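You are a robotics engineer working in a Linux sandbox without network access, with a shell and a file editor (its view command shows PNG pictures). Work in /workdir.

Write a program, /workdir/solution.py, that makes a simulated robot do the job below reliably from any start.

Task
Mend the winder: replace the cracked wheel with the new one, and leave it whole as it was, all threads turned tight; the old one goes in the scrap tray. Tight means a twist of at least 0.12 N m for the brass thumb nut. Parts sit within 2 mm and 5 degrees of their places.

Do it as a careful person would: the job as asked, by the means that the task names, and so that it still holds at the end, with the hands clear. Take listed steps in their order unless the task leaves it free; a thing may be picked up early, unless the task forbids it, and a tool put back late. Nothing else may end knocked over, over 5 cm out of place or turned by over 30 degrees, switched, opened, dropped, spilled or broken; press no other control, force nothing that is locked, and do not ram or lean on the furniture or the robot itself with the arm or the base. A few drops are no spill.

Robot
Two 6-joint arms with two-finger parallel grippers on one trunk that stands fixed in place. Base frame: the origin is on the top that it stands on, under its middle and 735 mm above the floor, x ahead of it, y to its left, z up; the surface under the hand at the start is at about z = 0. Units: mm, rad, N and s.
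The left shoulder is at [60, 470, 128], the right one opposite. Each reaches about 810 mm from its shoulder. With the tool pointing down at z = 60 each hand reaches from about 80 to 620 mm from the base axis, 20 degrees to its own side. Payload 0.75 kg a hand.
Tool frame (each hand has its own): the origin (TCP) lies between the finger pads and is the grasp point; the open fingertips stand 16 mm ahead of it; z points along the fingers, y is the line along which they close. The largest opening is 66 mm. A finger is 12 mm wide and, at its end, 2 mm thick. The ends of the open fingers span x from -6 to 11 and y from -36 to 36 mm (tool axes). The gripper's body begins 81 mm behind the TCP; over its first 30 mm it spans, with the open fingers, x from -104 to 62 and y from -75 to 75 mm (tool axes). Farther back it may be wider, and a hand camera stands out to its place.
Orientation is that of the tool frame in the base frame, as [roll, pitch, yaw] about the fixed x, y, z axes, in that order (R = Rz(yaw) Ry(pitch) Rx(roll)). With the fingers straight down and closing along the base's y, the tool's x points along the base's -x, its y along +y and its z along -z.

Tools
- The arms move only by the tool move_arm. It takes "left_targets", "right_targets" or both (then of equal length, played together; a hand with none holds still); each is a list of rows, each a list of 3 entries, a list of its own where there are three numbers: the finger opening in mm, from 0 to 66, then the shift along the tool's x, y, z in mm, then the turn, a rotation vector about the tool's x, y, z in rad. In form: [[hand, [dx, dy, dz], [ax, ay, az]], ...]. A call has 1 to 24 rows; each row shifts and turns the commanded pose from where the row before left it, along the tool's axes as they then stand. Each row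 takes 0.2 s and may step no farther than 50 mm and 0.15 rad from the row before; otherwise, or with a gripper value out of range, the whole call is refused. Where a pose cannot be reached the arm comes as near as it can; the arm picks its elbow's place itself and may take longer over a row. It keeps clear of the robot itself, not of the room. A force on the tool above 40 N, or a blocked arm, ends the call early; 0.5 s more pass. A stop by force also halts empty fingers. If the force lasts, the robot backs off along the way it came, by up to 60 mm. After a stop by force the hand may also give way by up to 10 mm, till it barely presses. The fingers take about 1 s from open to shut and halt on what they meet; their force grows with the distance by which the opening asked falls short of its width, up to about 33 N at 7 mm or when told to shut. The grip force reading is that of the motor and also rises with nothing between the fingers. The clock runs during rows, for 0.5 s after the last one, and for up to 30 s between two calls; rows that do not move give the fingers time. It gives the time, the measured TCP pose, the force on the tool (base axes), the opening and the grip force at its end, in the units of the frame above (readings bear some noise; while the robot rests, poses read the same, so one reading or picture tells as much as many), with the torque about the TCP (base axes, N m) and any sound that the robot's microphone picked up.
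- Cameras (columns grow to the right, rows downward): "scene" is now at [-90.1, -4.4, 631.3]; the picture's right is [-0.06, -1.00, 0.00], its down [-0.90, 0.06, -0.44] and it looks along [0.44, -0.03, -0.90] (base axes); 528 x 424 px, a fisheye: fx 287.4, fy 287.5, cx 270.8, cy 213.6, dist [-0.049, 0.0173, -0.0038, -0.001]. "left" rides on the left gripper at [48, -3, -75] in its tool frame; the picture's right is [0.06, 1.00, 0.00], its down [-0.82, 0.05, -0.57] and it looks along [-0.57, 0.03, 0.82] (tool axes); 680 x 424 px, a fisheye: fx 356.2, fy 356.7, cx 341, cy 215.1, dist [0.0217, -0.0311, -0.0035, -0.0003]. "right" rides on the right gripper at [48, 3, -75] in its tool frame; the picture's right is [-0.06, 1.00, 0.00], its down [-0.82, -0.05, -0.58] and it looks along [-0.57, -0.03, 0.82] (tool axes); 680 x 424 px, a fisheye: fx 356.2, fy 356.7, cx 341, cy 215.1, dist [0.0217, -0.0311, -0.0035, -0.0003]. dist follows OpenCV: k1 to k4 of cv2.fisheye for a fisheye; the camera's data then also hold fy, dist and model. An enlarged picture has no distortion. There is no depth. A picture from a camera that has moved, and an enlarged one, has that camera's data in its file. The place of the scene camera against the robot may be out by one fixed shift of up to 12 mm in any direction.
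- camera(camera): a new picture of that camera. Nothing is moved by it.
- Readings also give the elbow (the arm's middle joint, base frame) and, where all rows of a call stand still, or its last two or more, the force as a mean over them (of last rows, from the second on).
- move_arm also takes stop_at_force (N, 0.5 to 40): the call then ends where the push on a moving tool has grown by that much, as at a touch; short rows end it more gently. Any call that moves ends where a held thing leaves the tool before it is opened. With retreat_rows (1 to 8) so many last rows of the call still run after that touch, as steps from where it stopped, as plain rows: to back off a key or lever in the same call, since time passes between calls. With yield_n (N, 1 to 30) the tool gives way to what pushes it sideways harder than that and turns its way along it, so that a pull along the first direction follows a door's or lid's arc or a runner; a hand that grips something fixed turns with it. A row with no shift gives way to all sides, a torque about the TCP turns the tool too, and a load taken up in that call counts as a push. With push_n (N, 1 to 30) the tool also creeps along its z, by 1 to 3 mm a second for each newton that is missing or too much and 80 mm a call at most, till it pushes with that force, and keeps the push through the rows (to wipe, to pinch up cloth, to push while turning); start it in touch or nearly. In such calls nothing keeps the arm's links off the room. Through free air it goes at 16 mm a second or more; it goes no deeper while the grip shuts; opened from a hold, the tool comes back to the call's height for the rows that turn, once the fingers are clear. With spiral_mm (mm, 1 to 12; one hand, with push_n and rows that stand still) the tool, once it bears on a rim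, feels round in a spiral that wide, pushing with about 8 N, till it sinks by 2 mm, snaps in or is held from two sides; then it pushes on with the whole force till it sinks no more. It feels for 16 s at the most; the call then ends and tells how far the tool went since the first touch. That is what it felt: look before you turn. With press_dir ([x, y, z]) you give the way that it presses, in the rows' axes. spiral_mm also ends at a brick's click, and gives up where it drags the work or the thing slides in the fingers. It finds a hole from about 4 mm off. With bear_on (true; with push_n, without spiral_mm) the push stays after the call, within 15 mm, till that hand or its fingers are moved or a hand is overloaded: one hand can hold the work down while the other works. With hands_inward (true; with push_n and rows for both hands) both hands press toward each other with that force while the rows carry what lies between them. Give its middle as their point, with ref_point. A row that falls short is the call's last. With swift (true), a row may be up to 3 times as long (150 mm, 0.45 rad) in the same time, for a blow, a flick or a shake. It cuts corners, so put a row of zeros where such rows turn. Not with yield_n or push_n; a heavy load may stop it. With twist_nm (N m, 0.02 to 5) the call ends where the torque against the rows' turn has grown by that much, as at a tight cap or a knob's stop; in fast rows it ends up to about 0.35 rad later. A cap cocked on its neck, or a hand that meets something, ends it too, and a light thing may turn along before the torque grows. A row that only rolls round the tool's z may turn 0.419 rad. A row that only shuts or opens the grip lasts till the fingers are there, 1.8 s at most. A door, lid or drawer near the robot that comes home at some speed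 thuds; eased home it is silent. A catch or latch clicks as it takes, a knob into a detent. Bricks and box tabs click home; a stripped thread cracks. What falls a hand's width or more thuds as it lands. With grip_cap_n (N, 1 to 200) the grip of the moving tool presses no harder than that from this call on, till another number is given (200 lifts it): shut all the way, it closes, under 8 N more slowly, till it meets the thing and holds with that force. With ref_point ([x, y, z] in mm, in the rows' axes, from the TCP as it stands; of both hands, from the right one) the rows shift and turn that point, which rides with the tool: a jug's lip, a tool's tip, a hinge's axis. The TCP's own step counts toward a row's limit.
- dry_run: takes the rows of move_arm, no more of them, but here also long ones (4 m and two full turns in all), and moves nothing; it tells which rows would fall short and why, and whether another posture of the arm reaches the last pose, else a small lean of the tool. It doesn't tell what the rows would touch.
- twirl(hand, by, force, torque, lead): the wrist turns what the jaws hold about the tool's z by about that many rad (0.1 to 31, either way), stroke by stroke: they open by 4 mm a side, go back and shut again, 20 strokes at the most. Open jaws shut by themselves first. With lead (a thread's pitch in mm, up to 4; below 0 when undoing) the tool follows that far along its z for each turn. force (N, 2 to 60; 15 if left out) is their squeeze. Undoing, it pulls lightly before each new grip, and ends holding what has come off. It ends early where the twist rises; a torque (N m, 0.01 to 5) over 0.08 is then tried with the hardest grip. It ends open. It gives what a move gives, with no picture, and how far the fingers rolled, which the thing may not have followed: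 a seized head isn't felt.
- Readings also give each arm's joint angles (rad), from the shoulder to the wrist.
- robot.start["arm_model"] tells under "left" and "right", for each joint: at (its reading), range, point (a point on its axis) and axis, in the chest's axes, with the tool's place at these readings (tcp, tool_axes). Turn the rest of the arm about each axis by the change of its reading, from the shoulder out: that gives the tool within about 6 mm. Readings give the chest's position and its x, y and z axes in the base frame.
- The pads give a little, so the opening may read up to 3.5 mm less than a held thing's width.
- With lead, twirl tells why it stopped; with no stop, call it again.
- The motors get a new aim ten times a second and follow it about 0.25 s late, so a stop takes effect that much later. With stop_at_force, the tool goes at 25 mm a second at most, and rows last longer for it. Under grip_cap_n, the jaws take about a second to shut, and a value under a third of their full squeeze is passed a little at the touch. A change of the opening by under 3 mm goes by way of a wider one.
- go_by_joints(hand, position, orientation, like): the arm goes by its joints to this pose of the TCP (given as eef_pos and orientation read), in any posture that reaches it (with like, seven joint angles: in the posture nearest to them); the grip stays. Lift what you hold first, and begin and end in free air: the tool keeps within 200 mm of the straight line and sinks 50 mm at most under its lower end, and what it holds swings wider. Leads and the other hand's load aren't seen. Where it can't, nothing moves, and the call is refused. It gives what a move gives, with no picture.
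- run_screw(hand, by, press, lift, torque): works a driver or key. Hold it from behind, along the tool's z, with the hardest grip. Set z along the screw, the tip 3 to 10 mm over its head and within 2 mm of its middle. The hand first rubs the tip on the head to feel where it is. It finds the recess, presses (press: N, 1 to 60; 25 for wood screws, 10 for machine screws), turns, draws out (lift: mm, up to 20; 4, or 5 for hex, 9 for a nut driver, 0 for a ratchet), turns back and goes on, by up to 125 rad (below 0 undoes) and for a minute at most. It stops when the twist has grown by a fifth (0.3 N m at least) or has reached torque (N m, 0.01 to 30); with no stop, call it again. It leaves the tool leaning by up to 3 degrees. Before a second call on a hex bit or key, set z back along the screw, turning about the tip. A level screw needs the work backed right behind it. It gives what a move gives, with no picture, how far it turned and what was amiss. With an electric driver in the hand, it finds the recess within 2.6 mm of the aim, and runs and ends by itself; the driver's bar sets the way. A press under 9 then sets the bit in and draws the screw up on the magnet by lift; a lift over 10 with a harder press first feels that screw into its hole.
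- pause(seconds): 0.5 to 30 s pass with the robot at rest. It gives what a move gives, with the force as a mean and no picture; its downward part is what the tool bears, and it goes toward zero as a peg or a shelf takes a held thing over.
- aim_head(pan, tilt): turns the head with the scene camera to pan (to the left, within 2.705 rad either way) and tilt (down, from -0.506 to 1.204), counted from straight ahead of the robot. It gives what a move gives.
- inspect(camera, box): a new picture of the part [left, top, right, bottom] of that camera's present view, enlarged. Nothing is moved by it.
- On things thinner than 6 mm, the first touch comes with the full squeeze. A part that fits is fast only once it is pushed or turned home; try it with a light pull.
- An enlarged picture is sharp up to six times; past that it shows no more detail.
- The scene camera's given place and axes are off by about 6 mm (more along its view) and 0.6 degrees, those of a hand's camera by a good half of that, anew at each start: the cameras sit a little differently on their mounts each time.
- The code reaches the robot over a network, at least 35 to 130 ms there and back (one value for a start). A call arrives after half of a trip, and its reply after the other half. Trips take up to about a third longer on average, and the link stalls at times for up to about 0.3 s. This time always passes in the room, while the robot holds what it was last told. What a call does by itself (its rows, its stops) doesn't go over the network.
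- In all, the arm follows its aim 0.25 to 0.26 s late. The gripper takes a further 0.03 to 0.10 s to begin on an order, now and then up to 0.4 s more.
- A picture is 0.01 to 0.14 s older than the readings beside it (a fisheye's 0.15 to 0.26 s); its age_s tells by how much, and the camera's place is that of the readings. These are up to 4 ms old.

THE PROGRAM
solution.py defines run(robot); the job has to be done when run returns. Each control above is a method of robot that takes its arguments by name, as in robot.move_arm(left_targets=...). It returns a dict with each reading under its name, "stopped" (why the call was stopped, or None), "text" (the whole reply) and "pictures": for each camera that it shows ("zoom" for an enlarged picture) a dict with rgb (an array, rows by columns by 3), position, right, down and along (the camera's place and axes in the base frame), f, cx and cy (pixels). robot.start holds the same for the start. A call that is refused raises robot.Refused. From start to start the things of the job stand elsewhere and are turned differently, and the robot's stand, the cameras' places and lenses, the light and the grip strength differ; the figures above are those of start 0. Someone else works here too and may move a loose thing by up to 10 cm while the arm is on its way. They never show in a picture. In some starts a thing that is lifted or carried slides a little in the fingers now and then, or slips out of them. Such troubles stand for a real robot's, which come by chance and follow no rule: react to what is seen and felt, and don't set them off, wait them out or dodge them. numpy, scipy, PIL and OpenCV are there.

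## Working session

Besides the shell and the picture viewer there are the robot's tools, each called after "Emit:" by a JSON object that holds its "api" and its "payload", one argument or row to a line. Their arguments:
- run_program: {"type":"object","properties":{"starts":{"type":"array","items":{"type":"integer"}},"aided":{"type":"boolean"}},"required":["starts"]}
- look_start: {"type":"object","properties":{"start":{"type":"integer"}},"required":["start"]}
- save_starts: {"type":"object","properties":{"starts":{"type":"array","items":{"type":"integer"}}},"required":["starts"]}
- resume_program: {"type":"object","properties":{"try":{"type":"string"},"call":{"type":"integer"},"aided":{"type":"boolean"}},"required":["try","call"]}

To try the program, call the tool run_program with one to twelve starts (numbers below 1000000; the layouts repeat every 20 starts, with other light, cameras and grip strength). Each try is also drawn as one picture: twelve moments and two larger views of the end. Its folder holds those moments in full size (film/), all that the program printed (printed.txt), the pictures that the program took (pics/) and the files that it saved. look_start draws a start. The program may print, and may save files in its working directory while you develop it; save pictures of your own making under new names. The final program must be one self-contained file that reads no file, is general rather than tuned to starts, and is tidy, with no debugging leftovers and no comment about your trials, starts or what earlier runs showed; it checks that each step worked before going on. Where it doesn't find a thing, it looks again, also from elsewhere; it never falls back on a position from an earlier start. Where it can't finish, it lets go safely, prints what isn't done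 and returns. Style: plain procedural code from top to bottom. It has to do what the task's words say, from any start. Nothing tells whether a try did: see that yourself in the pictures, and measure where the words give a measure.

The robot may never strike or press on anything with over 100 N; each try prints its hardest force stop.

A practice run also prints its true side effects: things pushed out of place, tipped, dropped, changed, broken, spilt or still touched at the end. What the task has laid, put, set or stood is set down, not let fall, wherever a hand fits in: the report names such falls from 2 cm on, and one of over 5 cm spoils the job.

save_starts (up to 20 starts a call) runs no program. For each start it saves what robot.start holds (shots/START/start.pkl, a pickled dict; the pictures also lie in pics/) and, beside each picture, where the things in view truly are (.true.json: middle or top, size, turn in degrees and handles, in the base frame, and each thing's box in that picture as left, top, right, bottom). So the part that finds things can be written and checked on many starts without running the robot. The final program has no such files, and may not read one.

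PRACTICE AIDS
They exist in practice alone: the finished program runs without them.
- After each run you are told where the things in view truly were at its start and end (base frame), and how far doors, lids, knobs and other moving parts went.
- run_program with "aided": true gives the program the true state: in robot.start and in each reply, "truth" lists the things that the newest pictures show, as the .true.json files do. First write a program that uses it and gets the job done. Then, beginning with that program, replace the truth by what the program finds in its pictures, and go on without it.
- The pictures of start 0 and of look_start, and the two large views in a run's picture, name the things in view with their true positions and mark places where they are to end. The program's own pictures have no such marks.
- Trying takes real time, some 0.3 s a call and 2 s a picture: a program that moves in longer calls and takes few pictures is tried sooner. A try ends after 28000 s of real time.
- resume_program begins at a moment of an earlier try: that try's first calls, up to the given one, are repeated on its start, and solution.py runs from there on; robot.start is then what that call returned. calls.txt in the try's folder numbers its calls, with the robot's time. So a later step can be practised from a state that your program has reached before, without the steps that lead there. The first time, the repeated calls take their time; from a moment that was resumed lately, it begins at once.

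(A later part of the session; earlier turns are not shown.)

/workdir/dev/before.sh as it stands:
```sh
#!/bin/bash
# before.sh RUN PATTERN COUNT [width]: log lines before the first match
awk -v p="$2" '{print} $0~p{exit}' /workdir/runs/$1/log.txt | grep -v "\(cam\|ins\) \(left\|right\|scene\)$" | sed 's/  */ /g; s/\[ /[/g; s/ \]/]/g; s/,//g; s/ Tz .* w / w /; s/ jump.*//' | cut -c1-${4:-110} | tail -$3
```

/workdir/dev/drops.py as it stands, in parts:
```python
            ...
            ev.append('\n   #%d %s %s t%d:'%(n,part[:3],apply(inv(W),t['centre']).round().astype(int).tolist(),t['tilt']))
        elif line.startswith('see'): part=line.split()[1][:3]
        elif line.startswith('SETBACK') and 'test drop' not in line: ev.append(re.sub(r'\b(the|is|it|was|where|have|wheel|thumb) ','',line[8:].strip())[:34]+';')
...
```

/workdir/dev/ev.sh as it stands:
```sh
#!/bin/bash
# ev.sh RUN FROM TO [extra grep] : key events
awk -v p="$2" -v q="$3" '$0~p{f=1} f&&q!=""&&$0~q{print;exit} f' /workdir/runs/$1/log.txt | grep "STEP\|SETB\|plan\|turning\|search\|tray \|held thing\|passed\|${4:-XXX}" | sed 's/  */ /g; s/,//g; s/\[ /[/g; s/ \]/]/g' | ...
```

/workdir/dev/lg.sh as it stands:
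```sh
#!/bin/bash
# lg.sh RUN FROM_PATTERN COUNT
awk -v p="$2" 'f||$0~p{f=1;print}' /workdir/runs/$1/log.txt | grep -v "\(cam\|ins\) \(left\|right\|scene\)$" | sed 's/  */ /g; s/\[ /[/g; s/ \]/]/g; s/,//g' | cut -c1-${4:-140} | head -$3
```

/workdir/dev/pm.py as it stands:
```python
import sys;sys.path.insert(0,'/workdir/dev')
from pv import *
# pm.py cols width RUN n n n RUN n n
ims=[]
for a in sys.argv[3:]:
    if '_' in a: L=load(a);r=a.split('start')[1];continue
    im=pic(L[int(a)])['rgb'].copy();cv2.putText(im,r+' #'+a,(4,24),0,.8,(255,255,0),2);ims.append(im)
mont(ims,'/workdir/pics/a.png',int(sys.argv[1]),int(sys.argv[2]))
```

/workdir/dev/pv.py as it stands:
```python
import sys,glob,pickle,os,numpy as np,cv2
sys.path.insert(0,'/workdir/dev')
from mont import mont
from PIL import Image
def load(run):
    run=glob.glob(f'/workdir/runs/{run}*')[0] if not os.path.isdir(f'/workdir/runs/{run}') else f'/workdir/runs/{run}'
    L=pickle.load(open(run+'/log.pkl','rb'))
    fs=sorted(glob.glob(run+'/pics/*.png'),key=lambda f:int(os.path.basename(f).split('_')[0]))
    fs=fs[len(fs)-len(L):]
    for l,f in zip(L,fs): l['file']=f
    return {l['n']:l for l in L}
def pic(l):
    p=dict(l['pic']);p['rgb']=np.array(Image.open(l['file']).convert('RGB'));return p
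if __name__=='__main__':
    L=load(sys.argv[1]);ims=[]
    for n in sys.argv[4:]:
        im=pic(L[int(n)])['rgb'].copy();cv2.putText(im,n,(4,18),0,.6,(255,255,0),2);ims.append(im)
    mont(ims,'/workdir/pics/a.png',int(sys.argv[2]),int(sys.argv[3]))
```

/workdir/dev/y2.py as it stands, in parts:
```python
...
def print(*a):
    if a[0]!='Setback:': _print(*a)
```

Emit:
{"api": "run_program", "payload": {
  "starts": [131,122,136,135,138,126,127,121],
  "aided": true
}}

```text
start 131: the program ran to its end; ended at 1261 s after 922 calls; force stops 0; side effects: none; picture: runs/021_start131/film.png
truly, at the start (base frame, mm): bench winder middle [274.0, 69.0, 51.0], turned -108.0 degrees; new wheel middle [353.0, 243.0, 13.0], turned 169.0 degrees; brass thumb nut middle [268.0, 76.0, 81.0], turned -108.0 degrees; cracked wheel middle [268.0, 76.0, 66.0], turned -108.0 degrees; scrap top [317.0, -108.0, 10.0], turned -89.0 degrees; scrap tray middle [317.0, -108.0, 18.0], turned -89.0 degrees; winder project board middle [308.0, 67.0, 3.0], turned -89.0 degrees; winder leaflet middle [589.0, 82.0, 133.0], turned -93.0 degrees
truly, at the end (base frame, mm): bench winder middle [283.0, 69.0, 51.0], turned -103.0 degrees; new wheel middle [277.0, 75.0, 66.0], turned -157.0 degrees; brass thumb nut middle [277.0, 76.0, 87.0], turned 53.0 degrees; cracked wheel middle [314.0, -105.0, 17.0], turned -126.0 degrees; scrap top [317.0, -107.0, 10.0], turned -89.0 degrees; scrap tray middle [317.0, -107.0, 18.0], turned -89.0 degrees; winder project board middle [309.0, 67.0, 3.0], turned -89.0 degrees; winder leaflet middle [589.0, 82.0, 133.0], turned -93.0 degrees
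NOTE 750 right hand out of reach, approached as far as the arm can row 7 (row 7: the arm would meet the robot's body; short by 4.0 mm and 0.0 rad)

start 122: the program ran to its end; ended at 1067 s after 800 calls; force stops 0; side effects: none; picture: runs/021_start122/film.png
truly, at the start (base frame, mm): bench winder middle [218.0, -11.0, 51.0], turned -118.0 degrees; new wheel middle [195.0, 179.0, 13.0], turned -36.0 degrees; brass thumb nut middle [214.0, -3.0, 81.0], turned -118.0 degrees; cracked wheel middle [214.0, -3.0, 66.0], turned -118.0 degrees; scrap top [240.0, -197.0, 10.0], turned -97.0 degrees; scrap tray middle [240.0, -197.0, 18.0], turned -97.0 degrees; winder project board middle [255.0, -23.0, 3.0], turned -97.0 degrees; winder leaflet middle [543.0, -78.0, 133.0], turned -90.0 degrees
truly, at the end (base frame, mm): bench winder middle [218.0, -10.0, 51.0], turned -118.0 degrees; new wheel middle [213.0, -2.0, 66.0], turned -68.0 degrees; brass thumb nut middle [168.0, 161.0, 19.0], turned 179.0 degrees; cracked wheel middle [233.0, -207.0, 17.0], turned 15.0 degrees; scrap top [240.0, -198.0, 10.0], turned -96.0 degrees; scrap tray middle [240.0, -198.0, 18.0], turned -96.0 degrees; winder leaflet middle [543.0, -78.0, 133.0], turned -90.0 degrees; winder project board middle [255.0, -23.0, 3.0], turned -97.0 degrees
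Not done: put_nut_on

start 136: the program ran to its end; ended at 1122 s after 840 calls; force stops 1, the hardest at 61 N; side effects: none; picture: runs/021_start136/film.png
truly, at the start (base frame, mm): bench winder middle [368.0, 63.0, 51.0], turned -97.0 degrees; new wheel middle [244.0, 132.0, 13.0], turned -73.0 degrees; brass thumb nut middle [360.0, 69.0, 81.0], turned -97.0 degrees; cracked wheel middle [360.0, 69.0, 66.0], turned -97.0 degrees; scrap top [301.0, -146.0, 10.0], turned -95.0 degrees; scrap tray middle [301.0, -146.0, 18.0], turned -95.0 degrees; winder project board middle [312.0, 29.0, 3.0], turned -95.0 degrees; winder leaflet middle [597.0, -4.0, 133.0], turned -90.0 degrees
truly, at the end (base frame, mm): bench winder middle [396.0, 86.0, 51.0], turned -94.0 degrees; new wheel middle [388.0, 92.0, 66.0], turned -67.0 degrees; brass thumb nut middle [372.0, 152.0, 62.0], turned -149.0 degrees; cracked wheel middle [296.0, -145.0, 17.0], turned 128.0 degrees; scrap top [301.0, -146.0, 10.0], turned -95.0 degrees; scrap tray middle [301.0, -146.0, 18.0], turned -95.0 degrees; winder project board middle [312.0, 29.0, 3.0], turned -95.0 degrees; winder leaflet middle [597.0, -4.0, 133.0], turned -90.0 degrees
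t hand out of reach, approached as far as the arm can row 5 (row 5: joint 6 at its end (1 is at the shoulder); short by 5.0 mm and 0.017 rad)
NOTE 508 right hand out of reach, approached as far as the arm can row 3 (row 3: joint 6 at its end (1 is at the shoulder); short by 5.0 mm and 0.017 rad)
NOTE 509 right hand out of reach, approached as far as the arm can row 2 (row 2: joint 6 at its end (1 is at the shoulder); short by 3.0 mm and 0.017 rad)
NOTE 512 right hand out of reach, approached as far as the arm can row 3 (row 3: joint 6 at its end (1 is at the shoulder); short by 6.0 mm and 0.035 rad)
NOTE 513 right hand out of reach, approached as far as the arm can row 3 (row 3: joint 6 at its end (1 is at the shoulder); short by 6.0 mm and 0.017 rad)
NOTE 514 right hand out of reach, approached as far as the arm can row 3 (row 3: joint 6 at its end (1 is at the shoulder); short by 5.0 mm and 0.017 rad)
NOTE 517 right hand out of reach, approached as far as the arm can row 3 (row 3: joint 6 at its end (1 is at the shoulder); short by 6.0 mm and 0.017 rad)
NOTE 518 right hand out of reach, approached as far as the arm can row 3 (row 3: joint 6 at its end (1 is at the shoulder); short by 6.0 mm and 0.035 rad)
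NOTE 519 right hand out of reach, approached as far as the arm can row 3 (row 3: joint 6 at its end (1 is at the shoulder); short by 6.0 mm and 0.017 rad)
NOTE 522 right hand out of reach, approached as far as the arm can row 7 (row 7: the arm is stretched; short by 13.0 mm and 0.035 rad)
NOTE 527 right hand out of reach, approached as far as the arm can row 3 (row 3: the arm is stretched; short by 17.0 mm and 0.035 rad)
NOTE 529 right hand out of reach, approached as far as the arm can row 2 (row 2: the arm is stretched; short by 10.0 mm and 0.035 rad)
NOTE 530 right hand out of reach, approached as far as the arm can row 2 (row 2: the arm is stretched; short by 4.0 mm and 0.017 rad)
NOTE 533 right hand out of reach, approached as far as the arm can row 3 (row 3: the arm is stretched; short by 10.0 mm and 0.035 rad)
NOTE 538 right hand out of reach, approached as far as the arm can row 1 (row 1: the arm is stretched; short by 4.0 mm and 0.0 rad)
NOTE 540 right hand out of reach, approached as far as the arm can row 1 (row 1: the arm is stretched; short by 5.0 mm and 0.017 rad)
NOTE 542 right hand out of reach, approached as far as the arm can row 3 (row 3: the arm is stretched; short by 9.0 mm and 0.035 rad)
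NOTE 633 heard thud
Not done: fit_new_wheel

start 135: the program ran to its end; ended at 924 s after 691 calls; force stops 0; side effects: none; picture: runs/021_start135/film.png
truly, at the start (base frame, mm): bench winder middle [191.0, 75.0, 51.0], turned -98.0 degrees; new wheel middle [366.0, 104.0, 13.0], turned 97.0 degrees; brass thumb nut middle [184.0, 81.0, 81.0], turned -98.0 degrees; cracked wheel middle [184.0, 81.0, 66.0], turned -98.0 degrees; scrap top [253.0, -108.0, 10.0], turned -92.0 degrees; scrap tray middle [253.0, -108.0, 18.0], turned -92.0 degrees; winder leaflet middle [530.0, 64.0, 133.0], turned -89.0 degrees; winder project board middle [255.0, 68.0, 3.0], turned -92.0 degrees
truly, at the end (base frame, mm): bench winder middle [191.0, 75.0, 51.0], turned -98.0 degrees; new wheel middle [184.0, 81.0, 66.0], turned -178.0 degrees; brass thumb nut middle [184.0, 81.0, 87.0], turned 155.0 degrees; cracked wheel middle [249.0, -109.0, 17.0], turned -69.0 degrees; scrap top [253.0, -107.0, 10.0], turned -92.0 degrees; scrap tray middle [253.0, -107.0, 18.0], turned -92.0 degrees; winder leaflet middle [530.0, 64.0, 133.0], turned -89.0 degrees; winder project board middle [255.0, 67.0, 3.0], turned -92.0 degrees

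start 138: the program ran to its end; ended at 882 s after 691 calls; force stops 0; side effects: none; picture: runs/021_start138/film.png
truly, at the start (base frame, mm): bench winder middle [211.0, -48.0, 51.0], turned -75.0 degrees; new wheel middle [168.0, 180.0, 13.0], turned -147.0 degrees; brass thumb nut middle [202.0, -45.0, 81.0], turned -75.0 degrees; cracked wheel middle [202.0, -45.0, 66.0], turned -75.0 degrees; scrap top [264.0, -206.0, 10.0], turned -88.0 degrees; scrap tray middle [264.0, -206.0, 18.0], turned -88.0 degrees; winder project board middle [252.0, -31.0, 3.0], turned -88.0 degrees; winder leaflet middle [530.0, -64.0, 133.0], turned -93.0 degrees
truly, at the end (base frame, mm): bench winder middle [211.0, -48.0, 51.0], turned -75.0 degrees; new wheel middle [202.0, -45.0, 66.0], turned -138.0 degrees; brass thumb nut middle [202.0, -45.0, 87.0], turned 38.0 degrees; cracked wheel middle [261.0, -207.0, 17.0], turned -4.0 degrees; scrap top [264.0, -206.0, 10.0], turned -88.0 degrees; scrap tray middle [264.0, -206.0, 18.0], turned -88.0 degrees; winder leaflet middle [530.0, -64.0, 133.0], turned -93.0 degrees; winder project board middle [252.0, -31.0, 3.0], turned -88.0 degrees
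NOTE 268 heard thud

start 126: the program ran to its end; ended at 824 s after 654 calls; force stops 0; side effects: none; picture: runs/021_start126/film.png
truly, at the start (base frame, mm): bench winder middle [285.0, -11.0, 51.0], turned -65.0 degrees; new wheel middle [303.0, 169.0, 13.0], turned 129.0 degrees; brass thumb nut middle [276.0, -10.0, 81.0], turned -65.0 degrees; cracked wheel middle [276.0, -10.0, 66.0], turned -65.0 degrees; scrap top [270.0, -217.0, 10.0], turned -84.0 degrees; scrap tray middle [270.0, -217.0, 18.0], turned -84.0 degrees; winder project board middle [247.0, -43.0, 3.0], turned -84.0 degrees; winder leaflet middle [534.0, -98.0, 133.0], turned -88.0 degrees
truly, at the end (base frame, mm): bench winder middle [284.0, -11.0, 51.0], turned -65.0 degrees; new wheel middle [275.0, -10.0, 66.0], turned -166.0 degrees; brass thumb nut middle [275.0, -10.0, 87.0], turned 60.0 degrees; cracked wheel middle [266.0, -215.0, 17.0], turned 104.0 degrees; scrap top [270.0, -216.0, 10.0], turned -84.0 degrees; scrap tray middle [270.0, -216.0, 18.0], turned -84.0 degrees; winder leaflet middle [534.0, -98.0, 133.0], turned -88.0 degrees; winder project board middle [247.0, -43.0, 3.0], turned -84.0 degrees
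NOTE 596 heard thud

start 127: the program ran to its end; ended at 917 s after 751 calls; force stops 0; side effects: none; picture: runs/021_start127/film.png
truly, at the start (base frame, mm): bench winder middle [231.0, 87.0, 51.0], turned -88.0 degrees; new wheel middle [344.0, 93.0, 13.0], turned -100.0 degrees; brass thumb nut middle [222.0, 91.0, 81.0], turned -88.0 degrees; cracked wheel middle [222.0, 91.0, 66.0], turned -88.0 degrees; scrap top [281.0, -96.0, 10.0], turned -84.0 degrees; scrap tray middle [281.0, -96.0, 18.0], turned -84.0 degrees; winder project board middle [257.0, 77.0, 3.0], turned -84.0 degrees; winder leaflet middle [539.0, 64.0, 133.0], turned -89.0 degrees
truly, at the end (base frame, mm): bench winder middle [233.0, 83.0, 51.0], turned -88.0 degrees; new wheel middle [225.0, 87.0, 66.0], turned 100.0 degrees; brass thumb nut middle [225.0, 87.0, 87.0], turned -139.0 degrees; cracked wheel middle [279.0, -87.0, 17.0], turned -21.0 degrees; scrap top [281.0, -96.0, 10.0], turned -84.0 degrees; winder leaflet middle [539.0, 64.0, 133.0], turned -89.0 degrees; scrap tray middle [281.0, -96.0, 18.0], turned -84.0 degrees; winder project board middle [256.0, 78.0, 3.0], turned -84.0 degrees
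NOTE 681 left hand out of reach, approached as far as the arm can row 3 (row 3: the arm would meet the robot's body; short by 3.0 mm and 0.017 rad)

start 121: the program ran to its end; ended at 1096 s after 793 calls; force stops 0; side effects: none; picture: runs/021_start121/film.png
truly, at the start (base frame, mm): bench winder middle [276.0, 3.0, 51.0], turned -83.0 degrees; new wheel middle [136.0, 209.0, 13.0], turned -126.0 degrees; brass thumb nut middle [268.0, 7.0, 81.0], turned -83.0 degrees; cracked wheel middle [268.0, 7.0, 66.0], turned -83.0 degrees; scrap top [227.0, -182.0, 10.0], turned -91.0 degrees; scrap tray middle [227.0, -182.0, 18.0], turned -91.0 degrees; winder leaflet middle [486.0, -12.0, 133.0], turned -89.0 degrees; winder project board middle [224.0, -6.0, 3.0], turned -91.0 degrees
truly, at the end (base frame, mm): bench winder middle [277.0, 5.0, 51.0], turned -82.0 degrees; new wheel middle [269.0, 9.0, 66.0], turned -139.0 degrees; brass thumb nut middle [268.0, 9.0, 87.0], turned -69.0 degrees; cracked wheel middle [220.0, -182.0, 17.0], turned -7.0 degrees; scrap top [227.0, -182.0, 10.0], turned -91.0 degrees; scrap tray middle [227.0, -182.0, 18.0], turned -91.0 degrees; winder leaflet middle [486.0, -12.0, 133.0], turned -89.0 degrees; winder project board middle [224.0, -7.0, 3.0], turned -91.0 degrees
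NOTE 229 right hand out of reach, approached as far as the arm can row 5 (row 5: the arm would meet the robot's body; short by 6.0 mm and 0.0 rad)
NOTE 247 right hand out of reach, approached as far as the arm can row 4 (row 4: the arm would meet the robot's body; short by 3.0 mm and 0.0 rad)
```

```bash
cd /workdir; python dev/drops.py 021
```

```text
021_start121 [nut] 
   #138 thu [-22, -31, 68] t90: EDGE TURN EDGE TURN EDGE 
   #360 thu [-123, -28, 13] t0: nut not expected; [old] 
   #444 cra [163, -71, 27] t26: [new] 
   #505 new [-28, -20, 73] t29: 
   #537 new [-27, -21, 72] t27: [nut] 
   #628 thu [-72, -97, 13] t180: TURN EDGE 
   #738 thu [65, -68, 13] t0:
021_start122 [nut] 
   #128 thu [-52, -20, 62] t0: [old] 
   #194 cra [27, 16, 75] t34: 
   #229 cra [115, 70, 28] t43: cracked not in tray; [new] 
   #352 new [-108, -76, 32] t90: EDGE TURN EDGE 
   #511 new [-59, 3, 74] t31: fingers did not get round new whee; [nut] 
   #645 thu [-52, -65, 19] t90: EDGE TURN nut not expected;x6
021_start126 [nut] 
   #131 thu [-47, -15, 62] t0: [old] 
   #202 cra [82, -92, 13] t180: 
   #229 cra [166, -96, 17] t180: [new] 
   #293 new [-37, 37, 78] t50: 
   #368 new [-29, 33, 62] t0: [nut] 
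   #458 thu [45, -211, 13] t90: EDGE TURN EDGE 
   #598 thu [21, -85, 13] t0:Traceback (most recent call last):
  File "/workdir/dev/drops.py", line 13, in <module>
    t=[t for q,t in T.items() if part in q][0]
      ~~~~~~~~~~~~~~~~~~~~~~~~~~~~~~~~~~~~~^^^
IndexError: list index out of range
```

```bash
cd /workdir && sed -i "s/elif line.startswith('see'): part/elif line.startswith('see') and 'fallen' not in line: part/" dev/drops.py; python dev/drops.py 021 | tail -n +23; dev/ev.sh 021_start122 '#700 ' '#770 ' 'fallen\|guess\|hover\|^see\|cam \(left\|right\)\|lay' 100 | grep -v "new wheel" | tail -24
```

```text
   #598 thu [21, -85, 13] t0:
021_start127 [nut] 
   #130 thu [-53, -44, 62] t172: 
   #157 thu [-125, -50, 13] t180: TURN EDGE 
   #264 thu [-148, 2, 13] t0: [old] 
   #330 cra [146, 42, 37] t0: 
   #361 cra [157, 45, 31] t41: [new] 
   #441 new [3, 26, 76] t38: 
   #483 new [-2, 18, 81] t90: EDGE 
   #503 new [121, -63, 13] t0: [nut] 
   #595 thu [-42, -83, 13] t0: 
   #629 thu [-59, -60, 13] t180: TURN
021_start131 [nut] 
   #127 thu [-47, -16, 62] t0: [old] 
   #195 cra [144, 85, 27] t27: [new] 
   #271 new [-156, 21, 13] t180: TURN EDGE 
   #363 new [-16, -11, 80] t62: EDGE 
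   #382 new [-96, -52, 32] t109: EDGE TURN EDGE new not expected; [nut] 
   #624 thu [56, -60, 19] t90: EDGE TURN 
   #695 thu [151, -47, 13] t180: TURN EDGE 
   #848 thu [-25, -27, 66] t40:
021_start135 [nut] 
   #137 thu [-39, -18, 66] t35: EDGE fingers met something; EDGE nut does not stand after all; EDGE nut does not stand after all; EDGE fingers met something; [old] 
   #261 cra [160, 80, 26] t24: [new] 
   #336 new [-22, 140, 13] t180: TURN EDGE 
   #430 new [-21, -12, 78] t50: [nut] 
   #525 thu [-49, -39, 62] t180: TURN EDGE 
   #636 thu [-14, 40, 62] t0:
021_start136 [nut] 
   #125 thu [-33, -28, 62] t180: TURN fingers met something; TURN fingers met something; TURN fingers met something; TURN fingers met something; TURN EDGE 
   #389 thu [69, -138, 13] t0: [old] 
   #460 cra [47, -23, 77] t43: cracked not expected; fingers did not get round cracked ; cracked not expected; stopped in row 4 (right hand): for; 
   #575 cra [46, -126, 13] t180: [new] 
   #635 new [-14, -74, 13] t0: 
   #660 new [-5, -36, 62] t0: winder not was;x5
021_start138 [nut] 
   #128 thu [-47, -41, 62] t172: TURN EDGE 
   #270 thu [-109, -6, 13] t0: [old] 
   #338 cra [144, 14, 28] t29: [new] 
   #404 new [-30, 9, 76] t38: [nut] 
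   #505 thu [-44, -15, 65] t33: 
   #544 thu [-48, -39, 62] t180: TURN EDGE
 #724 cam left brass(167 158 45 139 100)
 #736 cam left brass(168 161 19 179 90)
fallen 1.09 81.63
SETBACK the thumb nut is not where it was expected
CHECKPOINT 736 STEP put_nut_on
search thumb nut 1 0.21 [184. 162. 6.]
plan 0.56 left 0.00 135.99
 #746 cam left
hover [0.37 0.34 0.39]
 #748 cam left
fallen 1.06 96.85
SETBACK the thumb nut is not where it was expected
CHECKPOINT 748 STEP put_nut_on
search thumb nut 1 0.21 [184. 162. 6.]
plan 0.56 left 0.00 135.99
 #758 cam left
hover [0.38 0.39 0.4]
 #760 cam left
fallen 1.09 98.79
SETBACK the thumb nut is not where it was expected
CHECKPOINT 760 STEP put_nut_on
search thumb nut 1 0.22 [184. 162. 6.]
plan 0.56 left 0.00 135.99
 #770 cam left
```

```bash
cd /workdir && dev/ev.sh 021_start136 '#460 ' '#550 ' 'see fallen\|^see\|cam \(left\|right\) \|lay' 100 | grep -v "search" | head -30; echo; dev/ev.sh 021_start136 '#660 ' '#760 ' 'survey\|loc\|LOC\|^see\|cam \(left\|right\) ' 100 | grep -v "search" | tail -32;  python dev/pm.py 3 480 021_start122 736 748 021_start136 $(grep -B1 "LOC FAIL" runs/021_start136/log.txt | grep cam | tail -1 | sed 's/ *#//; s/ .*//')
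```

```text
SETBACK test drop
CHECKPOINT 460 STEP scrap_old_wheel
plan 0.70 right 0.00 -175.08
see cra [0.5 1.] [48.61 -30.23 72.45] [19.74 -2.45]
 #473 cam right cracked(330 24 77 -109 42)
see cra [0.6 0.87] [43.76 -31.92 73.45] [25.31 -17.7]
 #476 cam right cracked(329 34 77 -135 45)
see cra [0.2 0.12]
see cra [0.2 0.13]
SETBACK the cracked wheel is not where it was expected
CHECKPOINT 477 STEP scrap_old_wheel
plan 0.71 right 0.00 -185.89
see cra [0.97 1.] [40.16 -26.43 68.96] [-3.76 -13.63]
see cra [0.92 1.] [36.54 -26.24 69.51] [-15.61 -24.69]
 #505 cam right bench(366 63 51 -96 0) brass(346 131 62 -153 0) cracked(328 29 74 -118 36)
see cra [0.71 1.] [31.6 -22.76 72.98] [-26.06 -44.22]
SETBACK the fingers did not get round the cracked wheel
CHECKPOINT 519 STEP scrap_old_wheel
plan 0.99 right 0.30 -159.41
SETBACK the cracked wheel is not where it was expected
CHECKPOINT 532 STEP scrap_old_wheel
plan 0.98 right 0.30 -159.41
see cra [0.68 0.72] [-4.11 -143.28 18.12] [1.29 0.98]
 #548 688.90 24r g66 [48.4 37. 167.3] R [94.2 -202.0 20.8] F [-1.0 -3.2 2.4] Tz 0.01 w 66.10 0.10 ro
SETBACK stopped in row 4 (right hand): the force on the tool passed its limit at 61 N (the readings 
CHECKPOINT 548 STEP scrap_old_wheel

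 #683 cam left new(389 94 103 31 2)
 LOC FAIL 46 1.4/18 tcp [-3.1 -0. 117.4] tilt [-2.8 1.6] yaw -10 jump [0. 0. 0.]
 LOC FAIL 46 2.3/31 tcp [-3.1 -0. 117.4] tilt [-2.8 1.6] yaw -10 jump [0. 0. 0.]
 LOC FAIL 46 0.6/7 tcp [-3.1 -0. 117.4] tilt [-2.8 1.6] yaw -10 jump [0. 0. 0.]
SETBACK the winder is not where it was
CHECKPOINT 690 STEP fit_new_wheel
survey 0.09 0.67 [390. 96.] -95.29 [303. -141.]
plan 0.56 left 0.00 119.82
see new [0.79 1.] [3.63 -111.03 8.45] [0.48 -1.21]
see new [0.81 1.] [4.36 -110.7 8.13] [0.36 -0.95]
see new [0.65 1.] [4.49 -110.69 7.97] [0.41 -1.09]
 #709 cam left new(277 98 21 31 1)
 #713 cam left new(388 93 102 -4 2)
 loc 62 0.9/7 tcp [2. -0.1 114.2] tilt [2.3 -1.4] yaw 179 jump [0.5 2.4 -1.3]
 #715 cam left new(389 91 101 -4 1)
 LOC FAIL 57 4.4/25 tcp [3.4 0.7 113.4] tilt [1.7 -0.1] yaw 178 jump [0. 0. 0.]
 LOC FAIL 62 14.9/84 tcp [3.4 0.7 113.4] tilt [1.7 -0.1] yaw 178 jump [0. 0. 0.]
 LOC FAIL 57 1.1/7 tcp [3.4 0.7 113.4] tilt [1.7 -0.1] yaw 178 jump [0. 0. 0.]
SETBACK the winder is not where it was
CHECKPOINT 723 STEP fit_new_wheel
survey 0.09 0.67 [390. 96.] -95.29 [303. -141.]
plan 0.65 left 0.00 84.68
see new [0.69 1.] [118.64 -44. 6.42] [0.14 -0.14]
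see new [0.58 1.] [118.78 -43.63 6.29] [-0.09 0.05]
see new [0.45 1.] [118.72 -43.77 6.34] [-0.08 0.05]
 #743 cam left new(338 -25 23 -4 1)
 #747 cam left new(385 91 104 -38 2)
 LOC FAIL 39 4.3/23 tcp [4.3 -5.4 114.3] tilt [0.7 -1.4] yaw 144 jump [0. 0. 0.]
 LOC FAIL 39 14.5/73 tcp [4.3 -5.4 114.3] tilt [0.7 -1.4] yaw 144 jump [0. 0. 0.]
 LOC FAIL 39 1.1/7 tcp [4.3 -5.4 114.3] tilt [0.7 -1.4] yaw 144 jump [0. 0. 0.]
SETBACK the winder is not where it was
CHECKPOINT 755 STEP fit_new_wheel
```

View /workdir/pics/a.png

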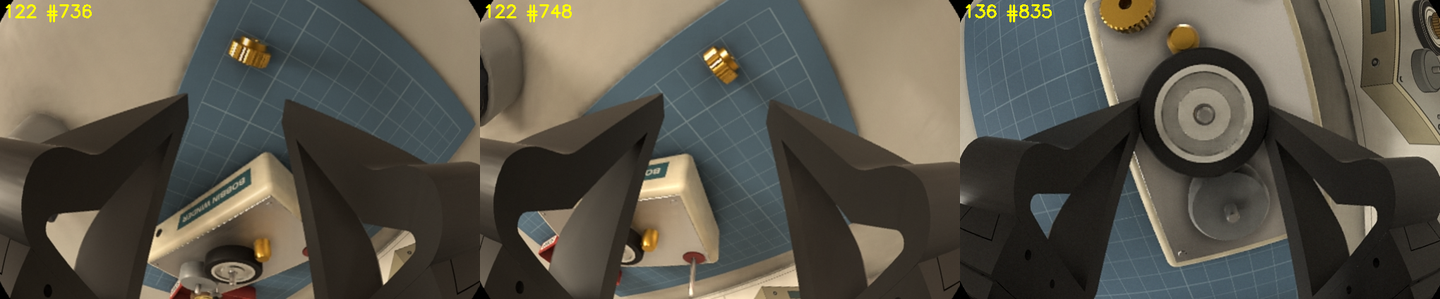

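```bash
cd /workdir && dev/lg.sh 021_start136 '#519 ' 48 170 | grep -v "search\|survey" | sed 's/ Tz .* w / w /; s/{.right hand out of reach approached as far as the arm can.: .row [0-9]* (row//'; dev/ev.sh 021_start136 '#125 ' '#215 ' 'see fallen\|^see\|cam \(left\|right\) \|lay' 100 | grep -v "search" | head -22
```

```text
 #519 646.60 10r g66 [11.5 -25.8 -19.7] R [304.3 8.8 89.0] F [2.2 2.5 2.9] w 65.50 0.10  3
SETBACK the fingers did not get round the cracked wheel
CHECKPOINT 519 STEP scrap_old_wheel
 #520 648.80 7r g66 [-12. 12.7 26.4] R [309.7 33.4 89.3] F [-13.2 -19.9 14.1] w 66.10 0.00 
 #521 650.60 6r g66 [-36.5 55.3 44.2] R [357.8 89.6 102.6] F [-3.2 -6.9 0.9] w 66.10 0.10 
 #522 652.80 17r g66 [-84.4 250.2 -279.3] R [389.6 106.3 235.9] F [-2.4 -3.0 -0.2] w 66.10 0.10 {'right hand out of reach approached as far as the arm can': 'row 
 #523 653.60 1r g66 [0. 0. 0.] R [389.6 106.2 236.2] F [-1.0 -2.3 0.1] w 66.10 0.00 
 #524 654.70 aim_head R {'pan': 0.0 'tilt': 1.1} [389.6 106.2 236.3] F [-2.4 -3.0 1.4] w 66.10 0.10 
 #525 cam scene bench(396 86 51 -94 0) brass(372 152 62 -149 0) cracked(252 111 27 50 180)
 #527 657.90 17r g66 [272.7 -65.6 -273.] R [382.9 100.2 231.7] F [5.4 7.5 0.9] w 66.10 0.10 {'right hand out of reach approached as far as the arm can': 'row 3 (
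 #528 658.70 1r g66 [0. 0. 0.] R [381.3 100.0 235.5] F [-1.0 -2.5 -2.5] w 66.10 0.00 
plan 0.99 right 0.30 -159.41
 #529 660.40 11r g66 [27.6 24.9 179.3] R [379.8 97.8 242.3] F [-1.0 -3.6 0.0] w 66.10 0.10 {'right hand out of reach approached as far as the arm can': 'row 2 (ro
 #530 661.40 21r g66 [-49.1 116.8 143.4] R [380.2 98.2 241.7] F [-1.6 -1.7 -0.1] w 66.10 0.10 {'right hand out of reach approached as far as the arm can': 'row 2 
hover [0. 0.]
fallen 0.00 52.20
SETBACK the cracked wheel is not where it was expected
CHECKPOINT 532 STEP scrap_old_wheel
 #533 663.00 15r g66 [-65.8 -115.2 329.] R [377.1 99.6 213.3] F [-4.3 -4.2 -0.2] w 66.10 0.00 {'right hand out of reach approached as far as the arm can': 'row 3
 #534 663.80 1r g66 [0. 0. 0.] R [377.4 99.4 212.9] F [-3.4 -3.5 0.1] w 66.10 0.00 
 #535 664.90 aim_head R {'pan': 0.0 'tilt': 1.1} [377.5 99.4 212.9] F [-1.7 -3.1 -1.4] w 66.10 0.10 
 #538 667.50 16r g66 [-154.5 232.7 265.] R [378.1 100.1 210.3] F [1.1 1.7 1.7] w 66.10 0.00 {'right hand out of reach approached as far as the arm can': 'row 1 (
 #539 668.30 1r g66 [0. 0. 0.] R [378.3 100.2 208.9] F [1.0 1.7 2.1] w 66.10 0.00 
 #540 669.20 16r g66 [-280.6 262.7 -15.3] R [378.4 100.2 208.7] F [2.2 2.2 0.1] w 66.10 0.10 {'right hand out of reach approached as far as the arm can': 'row 1 
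 #541 670.00 1r g66 [0. 0. 0.] R [378.4 100.1 208.6] F [2.0 2.8 2.0] w 66.10 0.00 
plan 0.98 right 0.30 -159.41
 #542 672.00 10r g66 [118.9 -13.4 -118.4] R [361.8 85.3 215.7] F [0.2 0.5 -1.1] w 66.10 0.00 {'right hand out of reach approached as far as the arm can': 'row 3 
 #543 676.60 20r g66 [179.5 -26.6 -36.1] R [207.1 -6.2 267.8] F [2.3 3.3 -0.8] w 66.10 0.00 
hover [0.88 1.] [-0.83 -138.03 20.91] [-0.46 1.39]
 #545 682.00 23r g66 [159.7 -97.9 120.5] R [120.5 -177.9 150.5] F [2.6 4.6 0.1] w 66.10 0.00 
see cra [0.68 0.72] [-4.11 -143.28 18.12] [1.29 0.98]
 #547 687.50 24r g66 [41.4 -24.9 118.4] R [96.9 -200.8 31.8] F [0.9 -0.1 2.7] w 66.10 0.20 
 #548 688.90 24r g66 [48.4 37. 167.3] R [94.2 -202.0 20.8] F [-1.0 -3.2 2.4] w 66.10 0.10 row 4 (right hand): the force on the tool passed its limit 
SETBACK stopped in row 4 (right hand): the force on the tool passed its limit at 61 N (the readings are from after the stop); the commanded pose is now the measured one
CHECKPOINT 548 STEP scrap_old_wheel
 #549 690.70 6r g66 [-7.3 4.2 -25.] R [93.9 -202.1 42.4] F [-0.3 -0.2 -5.0] w 66.10 0.10 
 #550 692.90 8r g66 [-20.9 16.8 -107.7] R [95.0 -197.8 151.8] F [0.0 0.5 -3.1] w 66.10 0.10 
 #551 695.90 12r g66 [-41.5 -258.6 -77.8] R [354.1 -291.8 208.8] F [-4.3 -2.3 -2.4] w 66.10 0.10 
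 #552 696.70 1r g66 [0. 0. 0.] R [354.6 -291.8 208.9] F [-4.8 -2.0 -2.5] w 66.10 0.10 
 #553 697.80 aim_head R {'pan': 0.0 'tilt': 1.1} [354.7 -292.0 208.9] F [-4.2 -3.3 -2.3] w 66.10 0.10 
SETBACK test drop
CHECKPOINT 125 STEP put_nut_aside
plan 0.53 left 0.00 143.15
see thu! [0.84 0.71 0.81] [-33.37 -26.83 57.29] [-0.54 -0.01]
turning 0.43 0.00 left [266.9 -19.97 18.81] 180.23 69
see thu! [0.86 0.71 0.81] [-33.85 -26.7 56.43] [-0.15 -0.42]
see thu! [0.87 0.81 0.81] [-33.92 -26.85 56.34] [0.12 -0.46]
SETBACK the fingers have met something
CHECKPOINT 154 STEP put_nut_aside
plan 0.54 left 0.00 143.31
see thu! [0.85 0.7 0.8] [-33.43 -27.08 57.61] [-0.48 0.16]
turning 0.90 0.00 left [266.72 58.42 18.81] 166.79 69
see thu! [0.87 0.77 0.81] [-33.99 -26.92 56.12] [-0.35 -0.5]
see thu! [0.86 0.77 0.81] [-34.09 -27.29 56.19] [-0.3 -0.37]
SETBACK the fingers have met something
CHECKPOINT 184 STEP put_nut_aside
plan 0.53 left 0.00 137.58
see thu! [0.82 0.69 0.79] [-32.97 -27.37 56.99] [-0.34 -0.01]
turning 1.40 0.00 left [399.88 193.1 18.81] 89.03 69
see thu! [0.84 0.56 0.81] [-33.9 -26.77 56.02] [-0.22 -0.32]
see thu! [0.87 0.79 0.81] [-33.84 -27.02 56.24] [-0.22 -0.39]
SETBACK the fingers have met something
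```

```bash
cd /workdir && for x in "121 229" "121 247" "127 681" "131 750"; do set -- $x; grep -B2 -A1 "#$2 " runs/021_start$1/log.txt | sed 's/  */ /g; s/,//g; s/ F .* w / w /' | cut -c1-100; echo; done; grep -h -o "out of reach.*" runs/01[789]*/log.txt runs/020*/log.txt | sed 's/.*row [0-9]*: //; s/; short.*//' | sort | uniq -c; grep -c "out of reach" runs/018*/log.txt
cp solution.py /tmp/sol_keep.py; cat > solution.py <<'E'
import numpy as np
def run(robot):
    def show(r):
        print(r['time_s'],r['left_eef_pos'],r['left_orientation'],r['stopped'],[ (k,v) for k,v in r.items() if 'reach' in k or 'command' in k])
    Z=[66,[0,0,0],[0,0,0]]
    show(robot.move_arm(left_targets=[Z]))
    r=robot.move_arm(left_targets=[[66,[0,0,0],[0,0.14,0]]]*12);show(r);print(r['text'][:600])
    show(robot.move_arm(left_targets=[Z]))
    for k in range(3): show(robot.move_arm(left_targets=[[66,[0,0,0],[0,0.14,0]]]*2))
    for k in range(4): show(robot.move_arm(left_targets=[[66,[0,0,0],[0,-0.14,0]]]))
E
```

```text
 #227 291.20 4r g16 [ 6.7 -1.7 4. ] R [184.1 138.1 34.3] w 24.80 26.10 
 #228 292.20 1r g36 [0. 0. 0.] R [183.0 137.1 29.3] w 35.90 0.00 
 #229 293.90 10r g36 [ -8. 2.9 -38.7] R [177.8 135.1 29.2] w 35.90 0.10 {'right hand out of reach ap
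 #230 297.10 13r g36 [-86.2 0.1 -72.8] R [177.4 134.9 138.3] w 35.90 0.00 

 #245 335.60 9r g3 [ 1.3 10.2 10.6] R [149.5 104.1 50.9] w 13.70 29.50 
 #246 336.60 1r g22 [0. 0. 0.] R [149.4 103.6 50.6] w 21.80 0.10 
 #247 338.10 15r g22 [ 2.4 -8.9 -45.7] R [149.5 103.5 50.6] w 21.80 0.00 {'right hand out of reach a
 #248 339.90 6r g22 [ -0.3 -18.5 -17.7] R [150.3 101.4 64.0] w 21.80 0.10 

 #680 ins left
held [0.85 0.69 0.91] [-1.75 0.15 21.24] [29.93 0.03] at [-168.6 -78.67 41.96]
 #681 837.20 5r g16 [10.1 0.4 8.2] L [123.2 279.9 44.8] w 24.30 27.80 {'left hand out of reach appro
 #682 839.60 9r g16 [10.3 0.6 10.2] L [123.4 280.2 44.7] w 24.30 27.70 

 #748 1039.70 12r g16 [19.2 0.6 10. ] R [192.7 182.4 35.5] w 24.20 23.20 
 #749 1040.70 1r g36 [0. 0. 0.] R [192.4 182.6 32.1] w 36.10 0.10 
 #750 1042.60 10r g36 [-12.7 1.6 -37.1] R [176.9 175.4 36.9] w 36.10 0.10 {'right hand out of reach 
 #751 1045.60 12r g36 [-87. -3.4 -55.5] R [177.3 176.0 135.7] w 36.10 0.20 

      5 joint 5 at its end (1 is at the shoulder)
runs/018_start21/log.txt:0
runs/018_start29/log.txt:0
runs/018_start31/log.txt:0
runs/018_start33/log.txt:0
runs/018_start35/log.txt:0
runs/018_start37/log.txt:0
```

Emit:
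{"api": "run_program", "payload": {
  "starts": [0],
  "aided": true
}}

```text
start 0: the program ran to its end; ended at 9 s after 10 calls; force stops 0; side effects: none; picture: runs/022_start0/film.png
truly, at the start (base frame, mm): bench winder middle [283.0, 26.0, 51.0], turned -97.0 degrees; new wheel middle [173.0, 24.0, 13.0], turned 79.0 degrees; brass thumb nut middle [275.0, 32.0, 81.0], turned -97.0 degrees; cracked wheel middle [275.0, 32.0, 66.0], turned -97.0 degrees; scrap top [333.0, 209.0, 10.0], turned -169.0 degrees; scrap tray middle [333.0, 209.0, 18.0], turned -169.0 degrees; winder leaflet middle [528.0, 82.0, 133.0], turned -87.0 degrees; winder project board middle [251.0, 50.0, 3.0], turned -91.0 degrees
truly, at the end (base frame, mm): bench winder middle [283.0, 26.0, 51.0], turned -97.0 degrees; new wheel middle [173.0, 24.0, 13.0], turned 79.0 degrees; brass thumb nut middle [275.0, 32.0, 81.0], turned -97.0 degrees; cracked wheel middle [275.0, 32.0, 66.0], turned -97.0 degrees; scrap top [333.0, 209.0, 10.0], turned -169.0 degrees; scrap tray middle [333.0, 209.0, 18.0], turned -169.0 degrees; winder leaflet middle [528.0, 82.0, 133.0], turned -87.0 degrees; winder project board middle [251.0, 50.0, 3.0], turned -91.0 degrees
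0.8 [344.0, 238.2, 237.7] [3.129, -0.014, 3.14] None []
2.5 [341.4, 236.4, 236.7] [3.14, -0.689, 3.138] None [('left hand out of reach, approached as far as the arm can', 'row 6 (row 6: joint 5 at its end (1 is at the shoulder); short by 1.0 mm and 0.14 rad)')]
time_s: 2.5
left_eef_pos: [341.4, 236.4, 236.7]
left_orientation: [3.14, -0.689, 3.138]
left_contact_force: [-7.1, 2.9, -3.4]
left_wrist_torque: [-0.07, -0.1, -0.02]
left_gripper_width: 65.9
left_grip_force: 0.1
left_joint angles: [0.522, 0.398, 0.0, 1.141, 0.393, 2.187, 0.648]
left_elbow: [208.8, 385.0, 381.1]
left hand out of reach, approached as far as the arm can: row 6 (row 6: joint 5 at its end (1 is at the shoulder); short by 1.0 mm and 0.14 rad)
right_eef_pos: [342.9, -73.2, 235.4]
right_orientation: [-3.124, -0.016, -3.131]
right_contact_force: [1.7, 2.0, 1.9]
right_wrist_torque: [-0.
3.3 [341.5, 236.4, 236.7] [3.14, -0.689, 3.138] None []
4.0 [341.5, 236.2, 236.9] [3.141, -0.691, 3.138] None [('left hand out of reach, approached as far as the arm can', 'row 1 (row 1: joint 5 at its end (1 is at the shoulder); short by 1.0 mm and 0.14 rad)')]
4.8 [341.0, 235.4, 237.1] [-3.138, -0.697, 3.138] None [('left hand out of reach, approached as far as the arm can', 'row 1 (row 1: joint 5 at its end (1 is at the shoulder); short by 1.0 mm and 0.14 rad)')]
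5.5 [341.3, 235.9, 236.6] [-3.14, -0.698, 3.14] None [('left hand out of reach, approached as far as the arm can', 'row 1 (row 1: joint 5 at its end (1 is at the shoulder); short by 1.0 mm and 0.14 rad)')]
6.3 [344.7, 238.1, 230.4] [3.129, -0.585, -3.124] None []
7.0 [344.2, 237.8, 230.7] [3.131, -0.445, -3.128] None []
7.8 [343.4, 238.0, 231.0] [3.137, -0.304, -3.137] None []
8.6 [343.1, 237.9, 231.4] [3.136, -0.166, 3.142] None []
```

```bash
cd /workdir && dev/before.sh 021_start136 'CHECKPOINT 154' 22 120; dev/before.sh 021_start135 'met something' 24 120; python dev/pm.py 2 680 021_start136 $(dev/before.sh 021_start136 'CHECKPOINT 154' 0; awk '/CHECKPOINT 154/{exit} /cam left/{n=$1} END{print substr(n,2)}' runs/021_start136/log.txt) 021_start135 $(awk '/met something/{exit} /cam (left|right)/{n=$1} END{print substr(n,2)}' runs/021_start135/log.txt)
```

```text
 loc 175 0.3/10 tcp [-31.6 -33.9 139.7] tilt [-0.7 0.5] yaw -120
hover [0.8 0.72 0.79] [-33.68 -27.15 56.62] [-0.48 -0.24]
 #136 149.30 4r g40 [-3.9 7.6 21.9] L [338.9 103.3 121.7] F [-0.3 -1.3 2.2] w 39.90 0.00 
 loc 150 0.3/9 tcp [-30.5 -26.4 124.] tilt [0.2 0.5] yaw -120
see thu! [0.84 0.71 0.81] [-33.37 -26.83 57.29] [-0.54 -0.01]
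 #139 151.50 6r g40 [1. 1.4 29.6] L [340.0 105.5 92.9] F [0.4 -1.1 2.2] w 39.90 0.00 
 #140 153.90 9r g40 [-1.5 -0.9 -37.3] L [338.3 106.5 112.7] F [-0.7 0.0 -4.0] w 39.90 0.20 
 #141 155.30 4r g40 [-3.3 1.4 -43.8] L [340.6 104.7 157.8] F [-0.3 0.1 -3.5] w 39.90 0.00 
 #142 157.70 9r g66 [87.9 163. -56.2] L [358.7 286.5 222.7] F [5.6 -3.4 1.5] w 65.80 0.10 
 #143 158.50 1r g66 [0. 0. 0.] L [358.4 286.7 222.7] F [5.0 -3.9 1.6] w 65.80 0.10 
turning 0.43 0.00 left [266.9 -19.97 18.81] 180.23 69
 #144 163.40 12r g40 [-112.1 -165.9 78.1] L [356.8 102.9 119.8] F [-8.6 10.3 -1.2] w 39.90 0.10 
 loc 200 0.2/3 tcp [-33.1 -8.4 121.5] tilt [-10.5 -27.2] yaw -113
hover [0.84 0.66 0.81] [-33.82 -26.72 56.53] [-0.01 -0.38]
 #147 165.00 3r g40 [-6.8 -2.5 11.3] L [356.7 101.1 106.6] F [-8.3 10.4 -2.0] w 39.90 0.00 
see thu! [0.86 0.71 0.81] [-33.85 -26.7 56.43] [-0.15 -0.42]
 #150 166.90 5r g40 [-8.3 -3.9 18.9] L [352.4 98.7 88.1] F [3.1 -3.2 2.0] w 39.90 0.10 
see thu! [0.87 0.81 0.81] [-33.92 -26.85 56.34] [0.12 -0.46]
 #153 168.50 3r g40 [2.4 -0.7 8.7] L [349.0 101.4 78.7] F [10.7 -11.2 4.9] w 39.90 0.20 
 #154 169.90 4r g40 [-2.2 -1.3 10.6] L [348.1 102.1 78.0] F [12.6 -11.0 11.3] w 39.90 0.40 
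SETBACK the fingers have met something
CHECKPOINT 154 STEP put_nut_aside
 #138 150.20 6r g32 [2.8 -1. -25.] L [163.9 135.5 140.8] F [-0.8 0.0 -3.2] w 32.20 0.10 
 #139 151.40 3r g32 [0.7 -4.8 -20.8] L [165.1 132.4 162.5] F [0.4 -1.0 -2.7] w 32.20 0.00 
 #140 154.20 11r g66 [-149. 178.6 -81.6] L [353.5 274.8 227.9] F [-3.4 2.7 -2.1] w 66.10 0.10 
 #141 155.00 1r g66 [0. 0. 0.] L [353.7 274.7 228.1] F [-5.2 1.5 -3.0] w 66.10 0.00 
 #142 156.10 aim_head R {'pan': 0.0 'tilt': 1.1} [359.5 -292.3 221.1] F [0.1 0.1 0.8] w 66.10 0.10 
survey 0.23 0.90 [189. 87.] -95.29 [261. -96.]
search new wheel 1 0.36 [368. 114. 6.]
search thumb nut 1 0.37 [176. 126. 58.]
plan 0.84 left 0.00 131.64
 #145 161.60 15r g40 [73. -227.2 109.4] L [166.2 121.2 137.8] F [-0.8 6.5 -0.8] w 40.00 0.00 
 loc 185 0.2/3 tcp [-39.7 -13.7 136.] tilt [-2.6 0.1] yaw -132
hover [0.37 0.33 0.28]
 loc 185 0.2/3 tcp [-39.3 -13.9 135.8] tilt [-2.6 0.1] yaw -132
fallen 4.59 89.63
see fallen False [-36.41 -21.45 65.34] 89.63 89.63
edge
 #149 167.20 10r g40 [7.9 -19.5 -0.1] L [146.0 115.3 134.5] F [1.6 -5.6 0.9] w 40.00 0.10 
 loc 214 0.3/4 tcp [-28.4 -32. 135.2] tilt [-0.6 11.1] yaw -175
fallen 4.57 88.90
see fallen False [-36.83 -20.83 65.71] 88.90 88.90
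lay 13.00 2.64 -0.09 [359.98 251.36 28.52]
 #151 171.00 7r g27 [18. 9.8 34.4] L [154.4 127.4 101.1] F [0.2 -5.4 -0.5] w 26.90 0.10 
 #152 173.40 9r g27 [4.4 2.3 30.5] L [160.7 123.2 85.0] F [-6.9 14.9 20.6] w 26.90 0.10 
SETBACK the fingers have met something
```

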